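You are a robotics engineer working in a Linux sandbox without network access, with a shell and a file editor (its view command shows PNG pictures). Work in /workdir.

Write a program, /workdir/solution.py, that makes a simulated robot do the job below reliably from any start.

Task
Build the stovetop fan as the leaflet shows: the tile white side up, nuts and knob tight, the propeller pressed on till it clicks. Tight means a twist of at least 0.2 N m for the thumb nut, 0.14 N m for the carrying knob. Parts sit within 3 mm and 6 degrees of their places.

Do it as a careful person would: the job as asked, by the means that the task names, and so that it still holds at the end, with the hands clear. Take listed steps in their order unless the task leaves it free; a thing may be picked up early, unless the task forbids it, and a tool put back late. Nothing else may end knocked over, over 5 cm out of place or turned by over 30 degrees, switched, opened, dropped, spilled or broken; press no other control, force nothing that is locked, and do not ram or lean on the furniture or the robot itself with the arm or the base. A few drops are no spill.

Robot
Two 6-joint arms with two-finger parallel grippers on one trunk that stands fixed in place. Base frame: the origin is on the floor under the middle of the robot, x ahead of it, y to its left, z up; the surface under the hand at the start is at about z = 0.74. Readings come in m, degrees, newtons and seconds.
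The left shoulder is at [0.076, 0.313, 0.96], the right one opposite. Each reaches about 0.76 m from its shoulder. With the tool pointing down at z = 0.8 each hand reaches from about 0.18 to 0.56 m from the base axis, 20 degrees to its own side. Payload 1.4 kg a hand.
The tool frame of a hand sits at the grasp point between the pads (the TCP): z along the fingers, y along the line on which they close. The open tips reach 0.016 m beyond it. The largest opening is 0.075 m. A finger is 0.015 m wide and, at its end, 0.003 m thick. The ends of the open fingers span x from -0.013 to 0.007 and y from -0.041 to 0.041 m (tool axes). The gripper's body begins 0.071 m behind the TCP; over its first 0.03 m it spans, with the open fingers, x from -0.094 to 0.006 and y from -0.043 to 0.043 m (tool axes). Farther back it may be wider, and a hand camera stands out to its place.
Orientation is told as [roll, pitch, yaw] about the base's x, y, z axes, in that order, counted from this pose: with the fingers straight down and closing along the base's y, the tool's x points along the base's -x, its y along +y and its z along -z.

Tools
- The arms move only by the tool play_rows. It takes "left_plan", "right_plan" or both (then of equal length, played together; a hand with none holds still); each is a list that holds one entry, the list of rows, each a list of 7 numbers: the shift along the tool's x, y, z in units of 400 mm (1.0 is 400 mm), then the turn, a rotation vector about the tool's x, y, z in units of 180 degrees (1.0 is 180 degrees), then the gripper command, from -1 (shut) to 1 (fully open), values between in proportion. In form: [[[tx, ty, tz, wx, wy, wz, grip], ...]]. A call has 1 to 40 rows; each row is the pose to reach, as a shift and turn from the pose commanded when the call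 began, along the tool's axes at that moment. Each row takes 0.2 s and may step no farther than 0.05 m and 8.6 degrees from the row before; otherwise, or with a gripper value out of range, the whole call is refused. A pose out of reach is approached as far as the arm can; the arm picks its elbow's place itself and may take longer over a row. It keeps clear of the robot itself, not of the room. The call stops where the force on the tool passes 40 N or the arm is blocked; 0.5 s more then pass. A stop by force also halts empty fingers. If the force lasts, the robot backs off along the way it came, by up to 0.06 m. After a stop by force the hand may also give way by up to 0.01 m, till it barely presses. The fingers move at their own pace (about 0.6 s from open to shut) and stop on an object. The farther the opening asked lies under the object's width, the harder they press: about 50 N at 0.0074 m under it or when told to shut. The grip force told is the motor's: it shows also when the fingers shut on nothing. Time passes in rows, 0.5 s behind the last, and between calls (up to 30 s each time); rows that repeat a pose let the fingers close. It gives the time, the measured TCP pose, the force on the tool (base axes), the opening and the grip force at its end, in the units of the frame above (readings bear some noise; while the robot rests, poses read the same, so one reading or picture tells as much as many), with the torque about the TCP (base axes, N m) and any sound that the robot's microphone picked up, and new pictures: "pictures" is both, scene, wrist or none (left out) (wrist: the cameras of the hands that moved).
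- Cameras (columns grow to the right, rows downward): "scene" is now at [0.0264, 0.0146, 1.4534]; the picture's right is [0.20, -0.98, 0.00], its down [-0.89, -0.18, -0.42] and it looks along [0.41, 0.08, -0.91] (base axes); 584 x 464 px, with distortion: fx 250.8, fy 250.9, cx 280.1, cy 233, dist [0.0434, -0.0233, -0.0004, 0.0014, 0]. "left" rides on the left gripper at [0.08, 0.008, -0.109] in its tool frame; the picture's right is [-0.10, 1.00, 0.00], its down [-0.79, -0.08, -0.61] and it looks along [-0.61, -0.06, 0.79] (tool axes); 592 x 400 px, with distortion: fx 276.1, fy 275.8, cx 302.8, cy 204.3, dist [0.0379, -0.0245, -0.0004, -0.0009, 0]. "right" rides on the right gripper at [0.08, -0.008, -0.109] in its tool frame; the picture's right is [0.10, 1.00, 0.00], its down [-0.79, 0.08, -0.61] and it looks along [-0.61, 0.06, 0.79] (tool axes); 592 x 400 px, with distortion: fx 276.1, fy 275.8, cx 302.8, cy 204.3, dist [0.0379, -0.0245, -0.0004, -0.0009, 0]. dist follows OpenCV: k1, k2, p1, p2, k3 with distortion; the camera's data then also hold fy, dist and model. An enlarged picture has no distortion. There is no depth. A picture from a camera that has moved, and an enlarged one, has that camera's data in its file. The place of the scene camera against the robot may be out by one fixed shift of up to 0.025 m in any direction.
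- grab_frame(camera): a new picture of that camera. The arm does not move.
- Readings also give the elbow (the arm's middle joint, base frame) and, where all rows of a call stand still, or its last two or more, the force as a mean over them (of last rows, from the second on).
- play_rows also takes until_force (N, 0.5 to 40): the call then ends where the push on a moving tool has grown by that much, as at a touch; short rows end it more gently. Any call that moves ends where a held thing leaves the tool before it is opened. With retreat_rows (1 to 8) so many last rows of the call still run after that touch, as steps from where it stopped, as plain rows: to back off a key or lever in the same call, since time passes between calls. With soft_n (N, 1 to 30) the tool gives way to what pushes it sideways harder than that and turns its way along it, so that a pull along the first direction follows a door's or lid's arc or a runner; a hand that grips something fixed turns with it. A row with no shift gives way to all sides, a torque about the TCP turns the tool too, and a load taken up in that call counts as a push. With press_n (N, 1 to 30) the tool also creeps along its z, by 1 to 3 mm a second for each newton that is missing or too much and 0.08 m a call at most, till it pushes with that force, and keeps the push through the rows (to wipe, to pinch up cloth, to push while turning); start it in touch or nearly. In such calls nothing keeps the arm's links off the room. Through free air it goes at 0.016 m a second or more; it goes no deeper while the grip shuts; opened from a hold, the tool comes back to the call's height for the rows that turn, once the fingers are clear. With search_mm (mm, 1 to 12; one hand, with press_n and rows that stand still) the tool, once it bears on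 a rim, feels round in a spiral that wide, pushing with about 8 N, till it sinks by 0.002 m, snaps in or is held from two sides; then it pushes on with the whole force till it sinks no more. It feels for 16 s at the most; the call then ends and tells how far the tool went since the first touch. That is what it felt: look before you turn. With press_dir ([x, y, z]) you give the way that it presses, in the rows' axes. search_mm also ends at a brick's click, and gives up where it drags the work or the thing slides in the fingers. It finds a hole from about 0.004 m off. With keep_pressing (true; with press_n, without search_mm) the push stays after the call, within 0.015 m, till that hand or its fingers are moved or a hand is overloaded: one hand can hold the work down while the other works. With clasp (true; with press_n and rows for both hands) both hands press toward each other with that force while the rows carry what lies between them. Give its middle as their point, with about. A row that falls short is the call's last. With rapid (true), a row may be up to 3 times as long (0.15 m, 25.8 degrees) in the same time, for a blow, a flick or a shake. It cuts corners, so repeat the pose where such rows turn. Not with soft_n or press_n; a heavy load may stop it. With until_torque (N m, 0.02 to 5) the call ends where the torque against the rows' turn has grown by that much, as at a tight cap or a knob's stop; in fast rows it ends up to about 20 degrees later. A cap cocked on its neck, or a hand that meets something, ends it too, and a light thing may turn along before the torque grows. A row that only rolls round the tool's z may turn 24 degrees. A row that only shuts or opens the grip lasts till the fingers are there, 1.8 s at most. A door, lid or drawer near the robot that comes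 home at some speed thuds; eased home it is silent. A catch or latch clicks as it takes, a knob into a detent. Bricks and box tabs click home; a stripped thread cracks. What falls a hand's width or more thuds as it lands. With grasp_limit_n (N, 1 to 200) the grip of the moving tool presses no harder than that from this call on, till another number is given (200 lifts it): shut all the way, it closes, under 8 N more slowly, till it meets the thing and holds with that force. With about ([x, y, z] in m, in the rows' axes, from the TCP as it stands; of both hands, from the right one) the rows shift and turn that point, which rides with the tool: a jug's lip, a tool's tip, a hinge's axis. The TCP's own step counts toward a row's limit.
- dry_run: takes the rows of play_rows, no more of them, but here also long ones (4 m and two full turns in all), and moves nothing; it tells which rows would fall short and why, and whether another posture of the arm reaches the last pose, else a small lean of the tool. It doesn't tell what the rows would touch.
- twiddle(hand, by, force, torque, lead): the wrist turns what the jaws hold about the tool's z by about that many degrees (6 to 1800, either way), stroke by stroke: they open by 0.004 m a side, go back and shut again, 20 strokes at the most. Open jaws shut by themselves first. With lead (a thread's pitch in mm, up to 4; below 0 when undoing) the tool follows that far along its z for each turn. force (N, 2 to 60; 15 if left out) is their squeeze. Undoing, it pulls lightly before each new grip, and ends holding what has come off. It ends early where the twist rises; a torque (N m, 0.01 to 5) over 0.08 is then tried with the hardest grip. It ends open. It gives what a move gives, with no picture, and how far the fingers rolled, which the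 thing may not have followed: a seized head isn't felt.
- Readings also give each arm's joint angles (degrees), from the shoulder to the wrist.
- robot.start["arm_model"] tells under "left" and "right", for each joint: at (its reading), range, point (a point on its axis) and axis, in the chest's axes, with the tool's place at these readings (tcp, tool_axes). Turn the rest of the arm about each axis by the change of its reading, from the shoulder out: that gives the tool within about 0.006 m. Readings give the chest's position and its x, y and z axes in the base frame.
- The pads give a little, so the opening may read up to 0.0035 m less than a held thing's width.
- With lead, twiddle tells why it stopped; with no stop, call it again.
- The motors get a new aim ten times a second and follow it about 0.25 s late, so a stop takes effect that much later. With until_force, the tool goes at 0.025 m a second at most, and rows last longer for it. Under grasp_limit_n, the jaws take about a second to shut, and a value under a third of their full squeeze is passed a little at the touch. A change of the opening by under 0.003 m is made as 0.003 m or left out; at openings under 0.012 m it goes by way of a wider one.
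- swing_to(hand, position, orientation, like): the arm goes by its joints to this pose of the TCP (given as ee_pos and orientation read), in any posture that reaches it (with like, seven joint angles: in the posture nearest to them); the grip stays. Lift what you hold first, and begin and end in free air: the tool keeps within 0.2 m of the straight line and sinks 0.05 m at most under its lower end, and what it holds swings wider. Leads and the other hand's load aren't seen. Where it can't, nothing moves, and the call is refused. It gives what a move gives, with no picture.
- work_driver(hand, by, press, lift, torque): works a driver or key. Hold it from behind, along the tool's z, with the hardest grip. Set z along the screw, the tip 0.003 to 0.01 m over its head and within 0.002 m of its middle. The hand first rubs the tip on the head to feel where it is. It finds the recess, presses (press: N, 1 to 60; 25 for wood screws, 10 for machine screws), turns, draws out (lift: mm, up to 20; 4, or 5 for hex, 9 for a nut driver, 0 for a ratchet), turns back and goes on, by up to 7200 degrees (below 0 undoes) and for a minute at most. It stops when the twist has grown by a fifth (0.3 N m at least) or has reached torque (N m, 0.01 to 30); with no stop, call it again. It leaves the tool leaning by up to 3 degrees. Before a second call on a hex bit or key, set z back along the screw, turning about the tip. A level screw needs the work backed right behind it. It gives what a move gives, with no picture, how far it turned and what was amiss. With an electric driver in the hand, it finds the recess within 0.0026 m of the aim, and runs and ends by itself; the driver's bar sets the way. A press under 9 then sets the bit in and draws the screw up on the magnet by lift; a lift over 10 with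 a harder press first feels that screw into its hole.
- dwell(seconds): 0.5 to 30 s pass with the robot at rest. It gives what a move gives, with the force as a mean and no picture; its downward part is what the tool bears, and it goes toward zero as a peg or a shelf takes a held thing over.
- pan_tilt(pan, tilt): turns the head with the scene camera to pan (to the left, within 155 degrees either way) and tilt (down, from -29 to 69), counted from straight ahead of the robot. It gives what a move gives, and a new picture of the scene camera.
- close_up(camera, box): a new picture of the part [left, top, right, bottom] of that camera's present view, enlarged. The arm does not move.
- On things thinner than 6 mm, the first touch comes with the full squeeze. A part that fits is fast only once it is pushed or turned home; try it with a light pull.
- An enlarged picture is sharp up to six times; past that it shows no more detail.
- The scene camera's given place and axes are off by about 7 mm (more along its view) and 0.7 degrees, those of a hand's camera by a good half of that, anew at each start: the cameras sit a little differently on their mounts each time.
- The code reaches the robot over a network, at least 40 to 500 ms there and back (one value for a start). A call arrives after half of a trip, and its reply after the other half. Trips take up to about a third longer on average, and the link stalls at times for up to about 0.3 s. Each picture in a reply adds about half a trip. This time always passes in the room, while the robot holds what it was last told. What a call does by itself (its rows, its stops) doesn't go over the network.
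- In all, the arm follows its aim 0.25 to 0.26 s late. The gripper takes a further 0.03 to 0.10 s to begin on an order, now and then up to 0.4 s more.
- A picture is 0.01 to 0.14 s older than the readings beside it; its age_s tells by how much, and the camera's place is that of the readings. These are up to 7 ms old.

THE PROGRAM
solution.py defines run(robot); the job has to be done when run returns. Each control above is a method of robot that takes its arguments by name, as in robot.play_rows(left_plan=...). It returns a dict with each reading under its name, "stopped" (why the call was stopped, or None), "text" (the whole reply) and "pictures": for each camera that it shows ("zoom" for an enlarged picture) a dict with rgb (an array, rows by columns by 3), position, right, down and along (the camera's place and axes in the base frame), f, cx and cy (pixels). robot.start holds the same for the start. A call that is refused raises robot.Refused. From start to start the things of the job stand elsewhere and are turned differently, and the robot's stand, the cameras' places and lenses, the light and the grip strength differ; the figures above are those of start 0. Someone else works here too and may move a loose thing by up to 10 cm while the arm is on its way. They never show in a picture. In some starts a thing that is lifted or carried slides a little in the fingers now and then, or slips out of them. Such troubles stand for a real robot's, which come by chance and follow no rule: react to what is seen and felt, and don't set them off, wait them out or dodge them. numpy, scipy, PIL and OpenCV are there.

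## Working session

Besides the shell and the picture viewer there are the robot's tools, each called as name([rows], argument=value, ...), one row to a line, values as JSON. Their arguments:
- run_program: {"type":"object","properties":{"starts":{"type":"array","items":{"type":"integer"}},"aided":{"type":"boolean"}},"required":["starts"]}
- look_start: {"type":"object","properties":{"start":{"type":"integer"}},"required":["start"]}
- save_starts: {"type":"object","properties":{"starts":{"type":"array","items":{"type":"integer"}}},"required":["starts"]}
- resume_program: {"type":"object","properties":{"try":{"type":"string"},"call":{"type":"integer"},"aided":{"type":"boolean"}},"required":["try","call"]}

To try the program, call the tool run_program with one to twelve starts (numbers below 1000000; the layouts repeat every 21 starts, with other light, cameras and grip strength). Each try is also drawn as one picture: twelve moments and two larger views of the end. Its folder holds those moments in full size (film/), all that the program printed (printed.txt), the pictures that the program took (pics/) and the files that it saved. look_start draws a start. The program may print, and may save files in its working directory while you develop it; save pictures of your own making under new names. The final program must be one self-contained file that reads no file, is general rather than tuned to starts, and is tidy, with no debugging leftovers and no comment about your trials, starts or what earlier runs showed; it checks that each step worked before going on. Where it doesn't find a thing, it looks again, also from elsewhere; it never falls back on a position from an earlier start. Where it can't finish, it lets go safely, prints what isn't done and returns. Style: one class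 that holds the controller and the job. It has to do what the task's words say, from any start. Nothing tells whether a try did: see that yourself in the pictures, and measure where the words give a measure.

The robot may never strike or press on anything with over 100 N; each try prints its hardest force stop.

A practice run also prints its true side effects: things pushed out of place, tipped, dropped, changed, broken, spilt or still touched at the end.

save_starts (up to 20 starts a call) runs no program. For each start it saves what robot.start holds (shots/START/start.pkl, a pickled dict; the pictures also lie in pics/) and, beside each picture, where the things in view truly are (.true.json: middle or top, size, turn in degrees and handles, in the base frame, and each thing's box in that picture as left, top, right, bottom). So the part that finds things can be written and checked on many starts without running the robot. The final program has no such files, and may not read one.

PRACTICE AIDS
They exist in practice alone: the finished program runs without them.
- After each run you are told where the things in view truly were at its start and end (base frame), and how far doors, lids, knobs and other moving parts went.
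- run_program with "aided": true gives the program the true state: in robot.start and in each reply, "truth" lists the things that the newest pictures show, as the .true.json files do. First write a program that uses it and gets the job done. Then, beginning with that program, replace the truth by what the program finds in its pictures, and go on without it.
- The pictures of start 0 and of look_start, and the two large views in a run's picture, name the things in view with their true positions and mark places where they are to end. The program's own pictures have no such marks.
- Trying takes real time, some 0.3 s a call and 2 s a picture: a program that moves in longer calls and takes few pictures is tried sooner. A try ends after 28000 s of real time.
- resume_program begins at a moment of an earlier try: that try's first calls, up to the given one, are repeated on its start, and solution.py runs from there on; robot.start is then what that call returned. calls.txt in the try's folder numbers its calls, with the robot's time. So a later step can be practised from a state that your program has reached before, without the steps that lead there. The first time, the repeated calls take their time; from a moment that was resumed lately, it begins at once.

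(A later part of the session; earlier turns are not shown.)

View /workdir/tmp/m.png

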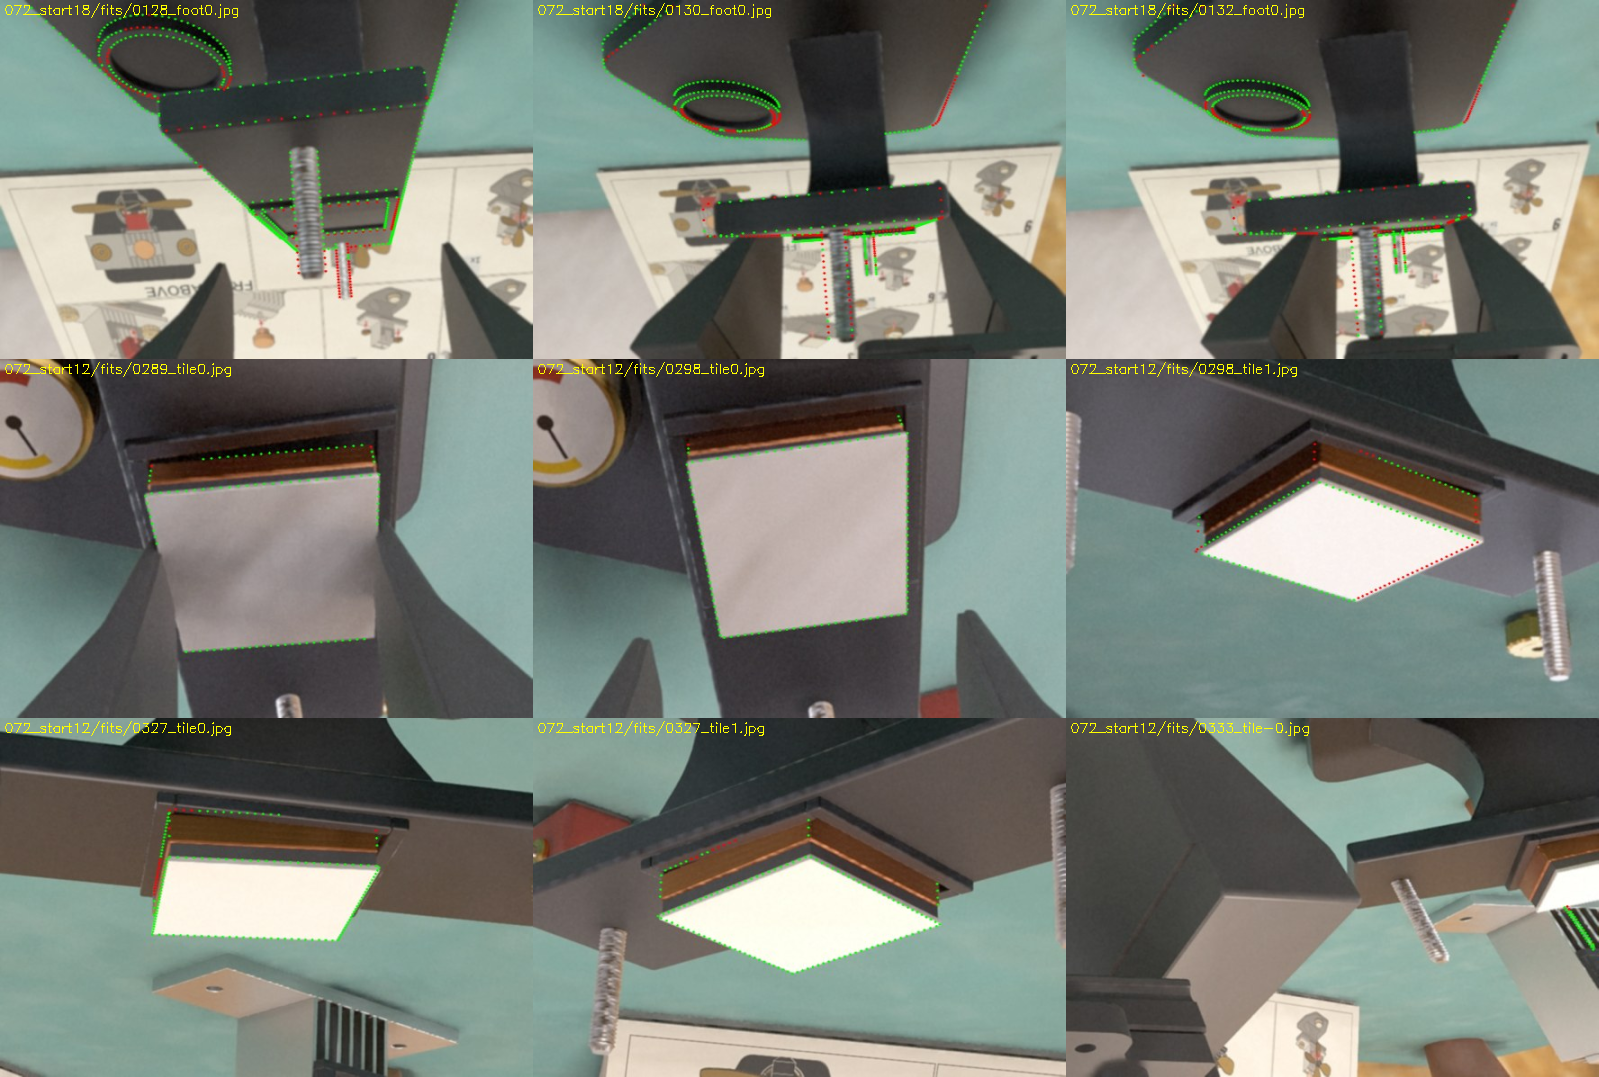

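```bash
cd /workdir && ls && wc -l src/*.py
```

```text
__pycache__
ba.py
ba2.py
ba3.py
ba_f.py
built.py
cal1.py
cal2.py
dev_a.py
dev_b.py
dev_c.py
dev_data.py
dev_nut.py
dev_servo.py
devlib.py
ed.py
feas.py
fl.py
kin.py
lg
mk.sh
mock.py
mock2.py
models2.py
models_cal.py
mont.py
off.py
pics
plot.py
runs
shots
site_eval.py
solution.py
src
src_v1
src_v2
src_v3
src_v4
src_v5
src_v6
st.py
start0
t.py
t2.py
tmp
views.py
    82 src/a_geometry.py
   143 src/b_shapes.py
   148 src/c_parts.py
   229 src/d_vision.py
    76 src/e_arms.py
   107 src/f_gripper.py
   241 src/k_motion.py
   236 src/l_looking.py
   261 src/m_handling.py
   236 src/n_fitting.py
    91 src/o_a_screwing.py
    99 src/o_z_pressing.py
   119 src/p_job.py
  2068 total
```

```bash
cd /workdir && cat src/a_geometry.py src/b_shapes.py src/c_parts.py
```

```text
"""Builds the stovetop fan. Lengths are in mm, angles in degrees, poses are 4 x 4 matrices."""
import functools
import itertools
from collections import namedtuple
from types import SimpleNamespace

import cv2
import numpy as np
from scipy.optimize import least_squares
from scipy.spatial import ConvexHull
from scipy.spatial.distance import cdist
from scipy.spatial.transform import Rotation

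TABLE = 740.0
X, Y, Z = np.eye(3)


# ---------------------------------------------------------------- poses

def shift(x=0.0, y=0.0, z=0.0):
    pose = np.eye(4)
    pose[:3, 3] = x, y, z
    return pose


def turn(axis, degrees):
    return from_twist(np.r_[0, 0, 0, np.asarray(axis, float) * degrees])


def from_twist(twist):
    """The pose that a shift and a rotation vector stand for."""
    pose = shift(*twist[:3])
    pose[:3, :3] = cv2.Rodrigues(np.radians(twist[3:]))[0]
    return pose


def to_twist(pose):
    return np.r_[pose[:3, 3], Rotation.from_matrix(pose[:3, :3]).as_rotvec(degrees=True)]


def inv(pose):
    return np.linalg.inv(pose)


def apply(pose, points):
    return np.asarray(points, float) @ pose[:3, :3].T + pose[:3, 3]


def unit(vectors):
    vectors = np.asarray(vectors, float)
    return vectors / (np.linalg.norm(vectors, axis=-1, keepdims=True) + 1e-12)


def wrap(degrees, period=360.0):
    return (degrees + period / 2) % period - period / 2


def heading(vector):
    return float(np.degrees(np.arctan2(vector[1], vector[0])))


def angle_between(a, b):
    return float(np.degrees(np.arccos(np.clip(unit(a) @ unit(b), -1, 1))))


def align(a, b):
    """The smallest rotation that takes direction a to direction b."""
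    return turn(unit(np.cross(a, b)), angle_between(a, b))


def standing(x, y, yaw, z=TABLE):
    return shift(x, y, z) @ turn(Z, yaw)


def upright(pose, z=None):
    """The pose without its tilt."""
    return standing(*pose[:2, 3], heading(pose[:3, 0]), pose[2, 3] if z is None else z)


def blend(a, b, share):
    """The pose that lies the given share of the way from a to b."""
    return a @ from_twist(to_twist(inv(a) @ b) * share)
# ---------------------------------------------------------------- shapes
# A shape holds convex solids (as planes, for what hides what) and points on its edges. Each edge
# point has a tangent, the normals of its two faces, a weight, the share of that weight which is
# left when both faces show, and a colour cue: the weights on log R, G and B whose sum is greater
# inside the outline than outside.

ANY, DARK, LIGHT, WARM = (0, 0, 0), (-.3, -.4, -.3), (1, -.3, -.3), (1, -.5, -.5)
EDGE_FIELDS = ("point", "tangent", "face1", "face2", "crease", "weight", "cue")


def circle(radius, x=0.0, y=0.0):
    angles = np.radians(np.arange(0, 360, 4))
    return np.c_[x + radius * np.cos(angles), y + radius * np.sin(angles)]


def rectangle(x0, x1, y0, y1):
    return np.array([[x0, y0], [x1, y0], [x1, y1], [x0, y1]], float)


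def rounded(corners, radius):
    """A convex counter-clockwise outline with its corners rounded off."""
    corners, points = np.asarray(corners, float), []
    for before, corner, after in zip(np.roll(corners, 1, 0), corners, np.roll(corners, -1, 0)):
        a, b = unit(corner - before), unit(after - corner)
        bend = np.radians(wrap(heading(b) - heading(a)))
        centre = corner - a * radius * np.tan(bend / 2) + radius * np.array([-a[1], a[0]])
        angles = np.radians(heading(a) - 90) + np.linspace(0, bend, 7)
        points += list(centre + radius * np.c_[np.cos(angles), np.sin(angles)])
    return np.array(points)


def edge_points(point, tangent, face1, face2, weight, cue, crease=.4):
    count = len(point)
    values = (point, tangent, face1, face2, crease, weight, cue)
    widths = (3, 3, 3, 3, 0, 0, 3)
    shape = {name: np.broadcast_to(np.asarray(value, float), (count, 3) if width else (count,))
             for name, value, width in zip(EDGE_FIELDS, values, widths)}
    return dict(shape, solids=[])


NOTHING = edge_points(np.zeros((0, 3)), X, X, X, 0, ANY)


def outline_sides(outline):
    sides = np.roll(outline, -1, 0) - outline
    along = np.c_[unit(sides), np.zeros(len(sides))]
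    return np.linalg.norm(sides, axis=1), along, np.cross(along, Z)


def rim(outline, z, step, weight=1.0, cue=ANY, up=1, hole=False, crease=.4):
    """The edge where an outline's wall meets a flat face that looks up or down."""
    lengths, along, outward = outline_sides(outline)
    ends = np.cumsum(lengths)
    count = max(6, int(ends[-1] / step + .37))
    way = (np.arange(count) + .5) * ends[-1] / count
    k = np.searchsorted(ends, way)
    point = np.c_[outline[k], np.full(count, z)] + along[k] * (way - ends[k] + lengths[k])[:, None]
    return edge_points(point, along[k], up * Z, outward[k] * (-1 if hole else 1), weight, cue, crease)


def solid(outline, z0, z1):
    """A convex prism that hides things but has no edges to look for."""
    coarse = outline[::max(1, len(outline) // 14)]
    outward = outline_sides(coarse)[2]
    planes = np.c_[outward, -np.sum(outward[:, :2] * coarse, 1)]
    return dict(NOTHING, solids=[np.r_[planes, [[0, 0, 1, -z1], [0, 0, -1, z0]]]])


def prism(outline, z0, z1, step, top=1.0, bottom=1.0, sides=1.0, cue=ANY):
    """A convex prism; top, bottom and sides tell how much these edges count."""
    parts = [solid(outline, z0, z1)]
    if top:
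        parts.append(rim(outline, z1, step, top, cue))
    if bottom:
        parts.append(rim(outline, z0, step, bottom, cue, up=-1))
    if sides:
        outward = outline_sides(outline)[2]
        count = max(1, int((z1 - z0) / step + .37))
        heights = z0 + (np.arange(count) + .5) * (z1 - z0) / count
        k = np.repeat(np.arange(len(outline)), count)
        face1, face2 = outward[k - 1], outward[k]
        parts.append(edge_points(np.c_[outline[k], np.tile(heights, len(outline))], Z, face1, face2,
                                 sides, cue, crease=.4 * (np.sum(face1 * face2, 1) < .85)))
    return union(*parts)


def lathe(profile, step, cue):
    """A turned shape from its profile: radius, height, and how much that edge counts as an outline and
    as a crease. The profile runs from the underside outward and up."""
    profile, ring = np.array(profile, float), circle(1)
    out = np.c_[ring, np.zeros(len(ring))]
    slopes = unit(np.diff(np.r_[[[0, profile[0, 1]]], profile[:, :2], [[0, profile[-1, 1]]]], axis=0))
    faces = [out * up - Z * outward for outward, up in slopes]
    parts = []
    for (radius, z, weight, crease), below, above in zip(profile, faces, faces[1:]):
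        k = np.linspace(0, len(ring), min(len(ring), int(6.3 * radius / step)), endpoint=False).astype(int)
        if weight:
            parts.append(edge_points(out[k] * radius + Z * z, np.cross(Z, out[k]), below[k], above[k], weight, cue, crease))
    for a, b in zip(profile, profile[1:]):
        if abs(a[0] - b[0]) < .01:
            parts.append(prism(circle(a[0]), a[1], b[1], step, 0, 0, min(a[2], b[2]), cue))
        elif b[1] - a[1] > .3:
            parts.append(hull(np.r_[out[::6] * a[0] + Z * a[1], out[::6] * b[0] + Z * b[1]]))
    return union(*parts)


def hull(corners):
    """The convex solid round some corners, with the planes of the box round them."""
    box = np.c_[np.r_[np.eye(3), -np.eye(3)], np.r_[-np.max(corners, 0), np.min(corners, 0)]]
    return dict(NOTHING, solids=[np.unique(np.r_[ConvexHull(corners).equations, box].round(6), axis=0)])


def rounded_box(halves, radius, step, cue):
    parts = []
    for k in range(3):
        a, b, c = np.roll(halves, -k)
        edges = prism(rounded(rectangle(-a, a, -b, b), radius), radius - c, c - radius, step, 0, 0, cue=cue)
        parts.append(moved(edges, turn(unit([1, 1, 1]), 120 * k)))
    return union(*parts)


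def union(*shapes):
    merged = {name: np.concatenate([shape[name] for shape in shapes]) for name in EDGE_FIELDS}
    return dict(merged, solids=[planes for shape in shapes for planes in shape["solids"]])


def moved(shape, pose):
    turned = {name: shape[name] @ pose[:3, :3].T for name in ("tangent", "face1", "face2")}
    return dict(shape, **turned, point=apply(pose, shape["point"]),
                solids=[planes @ inv(pose) for planes in shape["solids"]])


def hidden(points, eye, solids, margin):
    """Which points lie behind one of the solids, each grown by the margin."""
    result = np.zeros(len(points), bool)
    for planes in solids:
        start = points @ planes[:, :3].T + planes[:, 3] - margin
        rate = (eye - points) @ planes[:, :3].T
        crossing = -start / np.where(np.abs(rate) < 1e-9, 1e-9, rate)
        enter = np.where(rate < 0, crossing, 0).max(1)
        leave = np.where(rate >= 0, crossing, 1).min(1)
        result |= np.maximum(enter, 0) < np.minimum(leave, 1)
    return result
# ---------------------------------------------------------------- the parts
# Each part's origin is on its underside; the front of the fan is -y.

def square(half):
    return rectangle(-half, half, -half, half)


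def foot_shape():
    base = rounded([(64.9, 49.8), (-64.9, 49.8), (-64.9, -30.2), (-40, -86.9), (40, -86.9), (64.9, -30.2)], 13.7)
    ring = union(rim(circle(23.1), 7.7, 2, .6, up=-1), rim(circle(23.1), 11.9, 2, .6, crease=1),
                 rim(circle(20.5), 12.6, 2, .6, hole=True, crease=1))
    return union(prism(base, 0, 7.3, 3, cue=DARK), solid(rectangle(-24, 24, -15, 15), 8, 66),
                 solid(rectangle(-38, 38, -15, 15), 8, 16), solid(rectangle(-36, 36, -15, 15), 56, 66),
                 prism(rectangle(-74.7, 74.7, -25.6, 25.6), 66.3, 73.4, 2.5, cue=DARK),
                 *[prism(circle(3, x), 73.4, 102, 1.5, top=0, bottom=0, cue=LIGHT) for x in (-60, 60)],
                 rim(square(23.7), 76, 3, .3), rim(square(23.7), 73.4, 3, .3, up=-1), rim(square(20.7), 76, 3, .3, hole=True),
                 moved(ring, shift(y=-58)))


def block_shape():
    fins = [rim(rectangle(x - 1.2, x + 1.2, -25.9, 25.9), 87.7, 3, .5) for x in np.linspace(-22.7, 22.7, 7)]
    lips = [prism(rectangle(x - 3.8, x + 3.8, -32.7, -29.8), 39.5, 67.6, 2, bottom=0, cue=DARK) for x in (-19.4, 19.4)]
    walls = [solid(rectangle(x - 2, x + 2, -29.9, -25.9), 39.5, 65.6) for x in (-21.4, 21.4)]
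    return union(prism(rectangle(-75, 75, -26, 26), 0, 6.4, 2.5, bottom=.3, sides=.3),
                 *[rim(circle(3.5, x), 6.4, 1.2, hole=True) for x in (-60, 60)],
                 prism(rectangle(-23.9, 23.9, -25.9, 25.9), 6.4, 87.4, 3, top=0, bottom=0, sides=.4), *fins,
                 prism(rectangle(-23.8, 23.8, -9, 9), 87.7, 91.4, 2, bottom=0, sides=0),
                 prism(circle(2.9), 91.4, 100, 1.5, top=0, bottom=0, sides=.4), *lips, *walls,
                 prism(rectangle(-23.4, 23.4, -32.6, -25.9), 36, 39.5, 2, cue=DARK))


def pocket_evidence(block, pose, picture, blockers):
    """Above zero if the picture shows the block's pocket where this pose has it, below zero if it does not."""
    pose = fit_pose(block, pose, [picture], leeway([3, 3, 3, 1, 1, 2]), blockers, 1.5)[0]
    edges = visible_edges(block, pose, picture, blockers)
    edges["offset"], edges["merit"] = edge_candidates(picture, edges, 4)
    trust = match_edges(edges, edges["pixel"], np.hypot(.6, .15 * edges["scale"]))[1]
    telling = (edges["point"][:, 1] < -26.5) & (np.abs(block["tangent"][edges["index"], 2]) < .5)
    return (trust - .37) @ (edges["weight"] * telling)


def motor_shape():
    shaft = union(prism(circle(1.9), 29, 42.7, 1, top=.3, bottom=0, sides=.3), rim(circle(5), 29, 1, .5))
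    return union(prism(rectangle(-18.9, 18.9, -3, 0), .5, 29.5, 1.2, top=.6, bottom=0, sides=.15),
                 moved(rounded_box([14.8, 12, 15], 2.5, 1.2, WARM), shift(0, -15, 15)),
                 moved(shaft, shift(z=15) @ turn(X, 90)))


def propeller_shape():
    side = np.c_[[10, 25, 40, 52, 64, 74, 78, 79.2], [5.5, 10.8, 16.5, 19.2, 17.9, 15.5, 10.1, 5]]
    blade = prism(np.r_[side * [1, -1], side[::-1]], -.5, .5, 3, sides=0, cue=WARM)
    blade = moved(dict(blade, crease=0 * blade["crease"]), shift(z=7.4) @ turn(X, 17.6))
    return union(*[moved(blade, turn(Z, angle)) for angle in (0, 90, 180, 270)],
                 prism(circle(10.4), 0, 25.5, 1, top=0, bottom=.3, cue=DARK),
                 rim(circle(10.4), 25.5, 1, cue=DARK, crease=0), rim(circle(6.5), 29.3, 1, .5, cue=DARK, crease=0))


def kind(shape, colour, spread, size, middle, period, width, grip, floor, azimuths=range(0, 360, 15), pad=(0, 0, 11),
         slack=(2.5, 4), widest=None, weight=0):
    """A kind of part. It shows as a patch of that colour and size round its middle, and looks the
    same after a turn by its period (0: any turn). It is that wide where it is gripped (or widest,
    if the fingers meet a flange), with the tool's point pad at its point grip, the finger tips above
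    its floor, from one of the azimuths. It counts as seated if it is shifted and tilted by less
    than the slack."""
    gripped = np.linalg.norm(shape["point"][:, :2] - grip[:2], axis=1) < width / 2 + 1
    return SimpleNamespace(shape=shape, colour=colour, spread=spread, size=size, middle=np.array(middle, float),
                           period=period, width=width, grip=grip, floor=floor, azimuths=azimuths, pad=np.array(pad),
                           slack=slack, keyed=len(azimuths) <= 4, opening=min(75, width + 30),
                           widest=widest or width, weight=weight, top=shape["point"][gripped, 2].max(),
                           rest=np.eye(4), onto=None, white=colour == WHITE or None)


WHITE, BRASS = (.29, -.03, .5), (.52, .6, -.05)
KINDS = {
    "foot": kind(foot_shape(), (.33, -.04, -.85), (.15, .12, .3), 110, (0, -8, 40), 360,
                 51.4, (0, 0, 70), 50, (0, 180), (-4, 0, 3), weight=5.5),
    "propeller": kind(propeller_shape(), BRASS, (.15, .2, .45), 150, (0, 0, 8), 90, 20.8, (0, 0, 21), 13),
    "block": kind(block_shape(), (.36, .07, .05), (.15, .15, .3), 100, (0, 0, 35), 360,
                  49.8, (0, 0, 79), 70, (0, 90, 180, 270), (-2, 0, 7), weight=3),
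    "motor": kind(motor_shape(), (1.07, .08, -.5), (.25, .15, .4), 34, (0, -14, 20), 360,
                  30, (0, -18, 15), 4, (90,), (0, 0, 10), widest=38),
    "tile": kind(union(prism(square(20.1), 9.5, 10.2, 1.5, bottom=0, sides=0, cue=LIGHT),
                       prism(square(19.8), 0.3, 6.6, 1.5, top=0, cue=WARM), solid(square(19), 6, 9.5)),
                 WHITE, (.15, .12, .25), 40, (0, 0, 9), 90, 40, (0, 0, 7), 4.5, (0, 90, 180, 270), slack=(1.6, 2.5)),
    "thermometer": kind(union(lathe([(18.5, 0, .7, 0), (19, 1, 1, .5), (19, 12.7, 1, .7), (17.6, 14.25, 1, .7)], 1.5, WARM),
                              rim(circle(16.3), 14.5, 1.2, 1.5, cue=LIGHT, crease=.7)),
                        WHITE, (.18, .18, .25), 34, (0, 0, 14), 0, 38, (0, 0, 9), 3.7),
    "knob": kind(lathe([(9, 0, 1, .4), (9, 9.6, 1, .1), (14.9, 13.5, 1, .3), (14.9, 25.1, 1, .15), (8, 28.9, .6, 0)], 1, WARM),
                 (.5, .25, .15), (.13, .13, .3), 32, (0, 0, 21), 0, 30, (0, 0, 18), 12, slack=(2.8, 9)),
    "spacer": kind(union(prism(circle(10.95), .3, 9.5, .9, cue=WARM), rim(circle(3.45), 9.5, .9, hole=True)),
                   (.78, .43, -.2), (.13, .15, .3), 22, (0, 0, 7), 0, 22, (0, 0, 7), 2),
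    "nut": kind(union(prism(circle(13.5), 4.05, 13.05, 1, cue=WARM), rim(circle(3.15), 14.15, .7, hole=True),
                      prism(circle(7.65), 0, 2.5, 1, top=0, cue=WARM), rim(circle(3.4), 0, .7, hole=True, up=-1)),
                BRASS, (.2, .27, .45), 27, (0, 0, 11), 0, 26.7, (0, 0, 8), 3, range(0, 360, 10), slack=(2.8, 9)),
}


def tipped(base, rest, onto=None, period=360):
    """A kind of part as it lies after a fall, turned by rest. Tipped by a quarter turn toward its x,
    it comes to lie as the kind onto, or else upright."""
    rest = shift(*-apply(rest, base.grip)[:2], -apply(rest, base.shape["point"])[:, 2].min()) @ rest
    shape = moved(base.shape, rest)
    middle = shape["point"].mean(0) * [period == 360, period == 360, 1.3]
    grip, azimuths = (-2 * X, (0, 180)) if period == 360 else (2 * Z, base.azimuths)
    fallen = kind(shape, (.55, .3, -.2), (.45, .5, .7), base.size, middle, period, base.width, apply(rest, base.grip) + grip,
                  2.5, azimuths, base.pad, widest=base.widest, weight=base.weight)
    fallen.rest, fallen.onto, fallen.white = rest, onto or base, False if base.white and period < 360 else None
    return fallen


def ways_to_lie(name):
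    """A part upright, and as it may lie after a fall."""
    base, back = KINDS[name], turn(Y, -90)
    if name == "block":
        return [base, *[tipped(base, back @ turn(Z, yaw)) for yaw in (90, -90)]]
    if name == "motor":
        flat = tipped(base, back @ turn(Z, 90))
        return [base, flat, tipped(base, turn(Y, -100) @ turn(Z, 90) @ flat.rest, flat)]
    if name in ("foot", "propeller"):
        return [base]
    on_edge = tipped(base, back)
    return [base, on_edge] + [tipped(base, back @ back, on_edge, base.period)] * (name != "spacer")


LYING = {name: ways_to_lie(name) for name in KINDS}
Way = namedtuple("Way", "side azimuth tilt")    # a way to grip a part


def grasp(kind, way):
    """The tool's pose in a part's frame when it grips the part."""
    pose = shift(*kind.grip) @ pointing(way.azimuth, way.tilt) @ shift(*-kind.pad)
    return shift(z=max(0, kind.floor - apply(pose, [[7, 0, 16], [-4.3, 0, 16]])[:, 2].min())) @ pose


def centred(in_hand, hold):
    """A part's pose in the hand once the pads have drawn it to their middle and square to them."""
    return from_twist(to_twist(in_hand @ hold) * [1, 0, 1, 0, 1, 0]) @ inv(hold)


def backed(tool):
    """The pose from which the tool comes to a grip."""
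    return shift(z=20) @ tool @ shift(z=-20)


def is_seated(kind, error, travel=0):
    """Whether a part that is this far off its seat sits in it; it may be higher or lower by the travel."""
    (x, y, z), (shifted, tilted) = error[:3, 3], kind.slack
    return np.linalg.norm([x, y, max(0, abs(z) - travel)]) < shifted and angle_between(error[:3, 2], Z) < tilted
```

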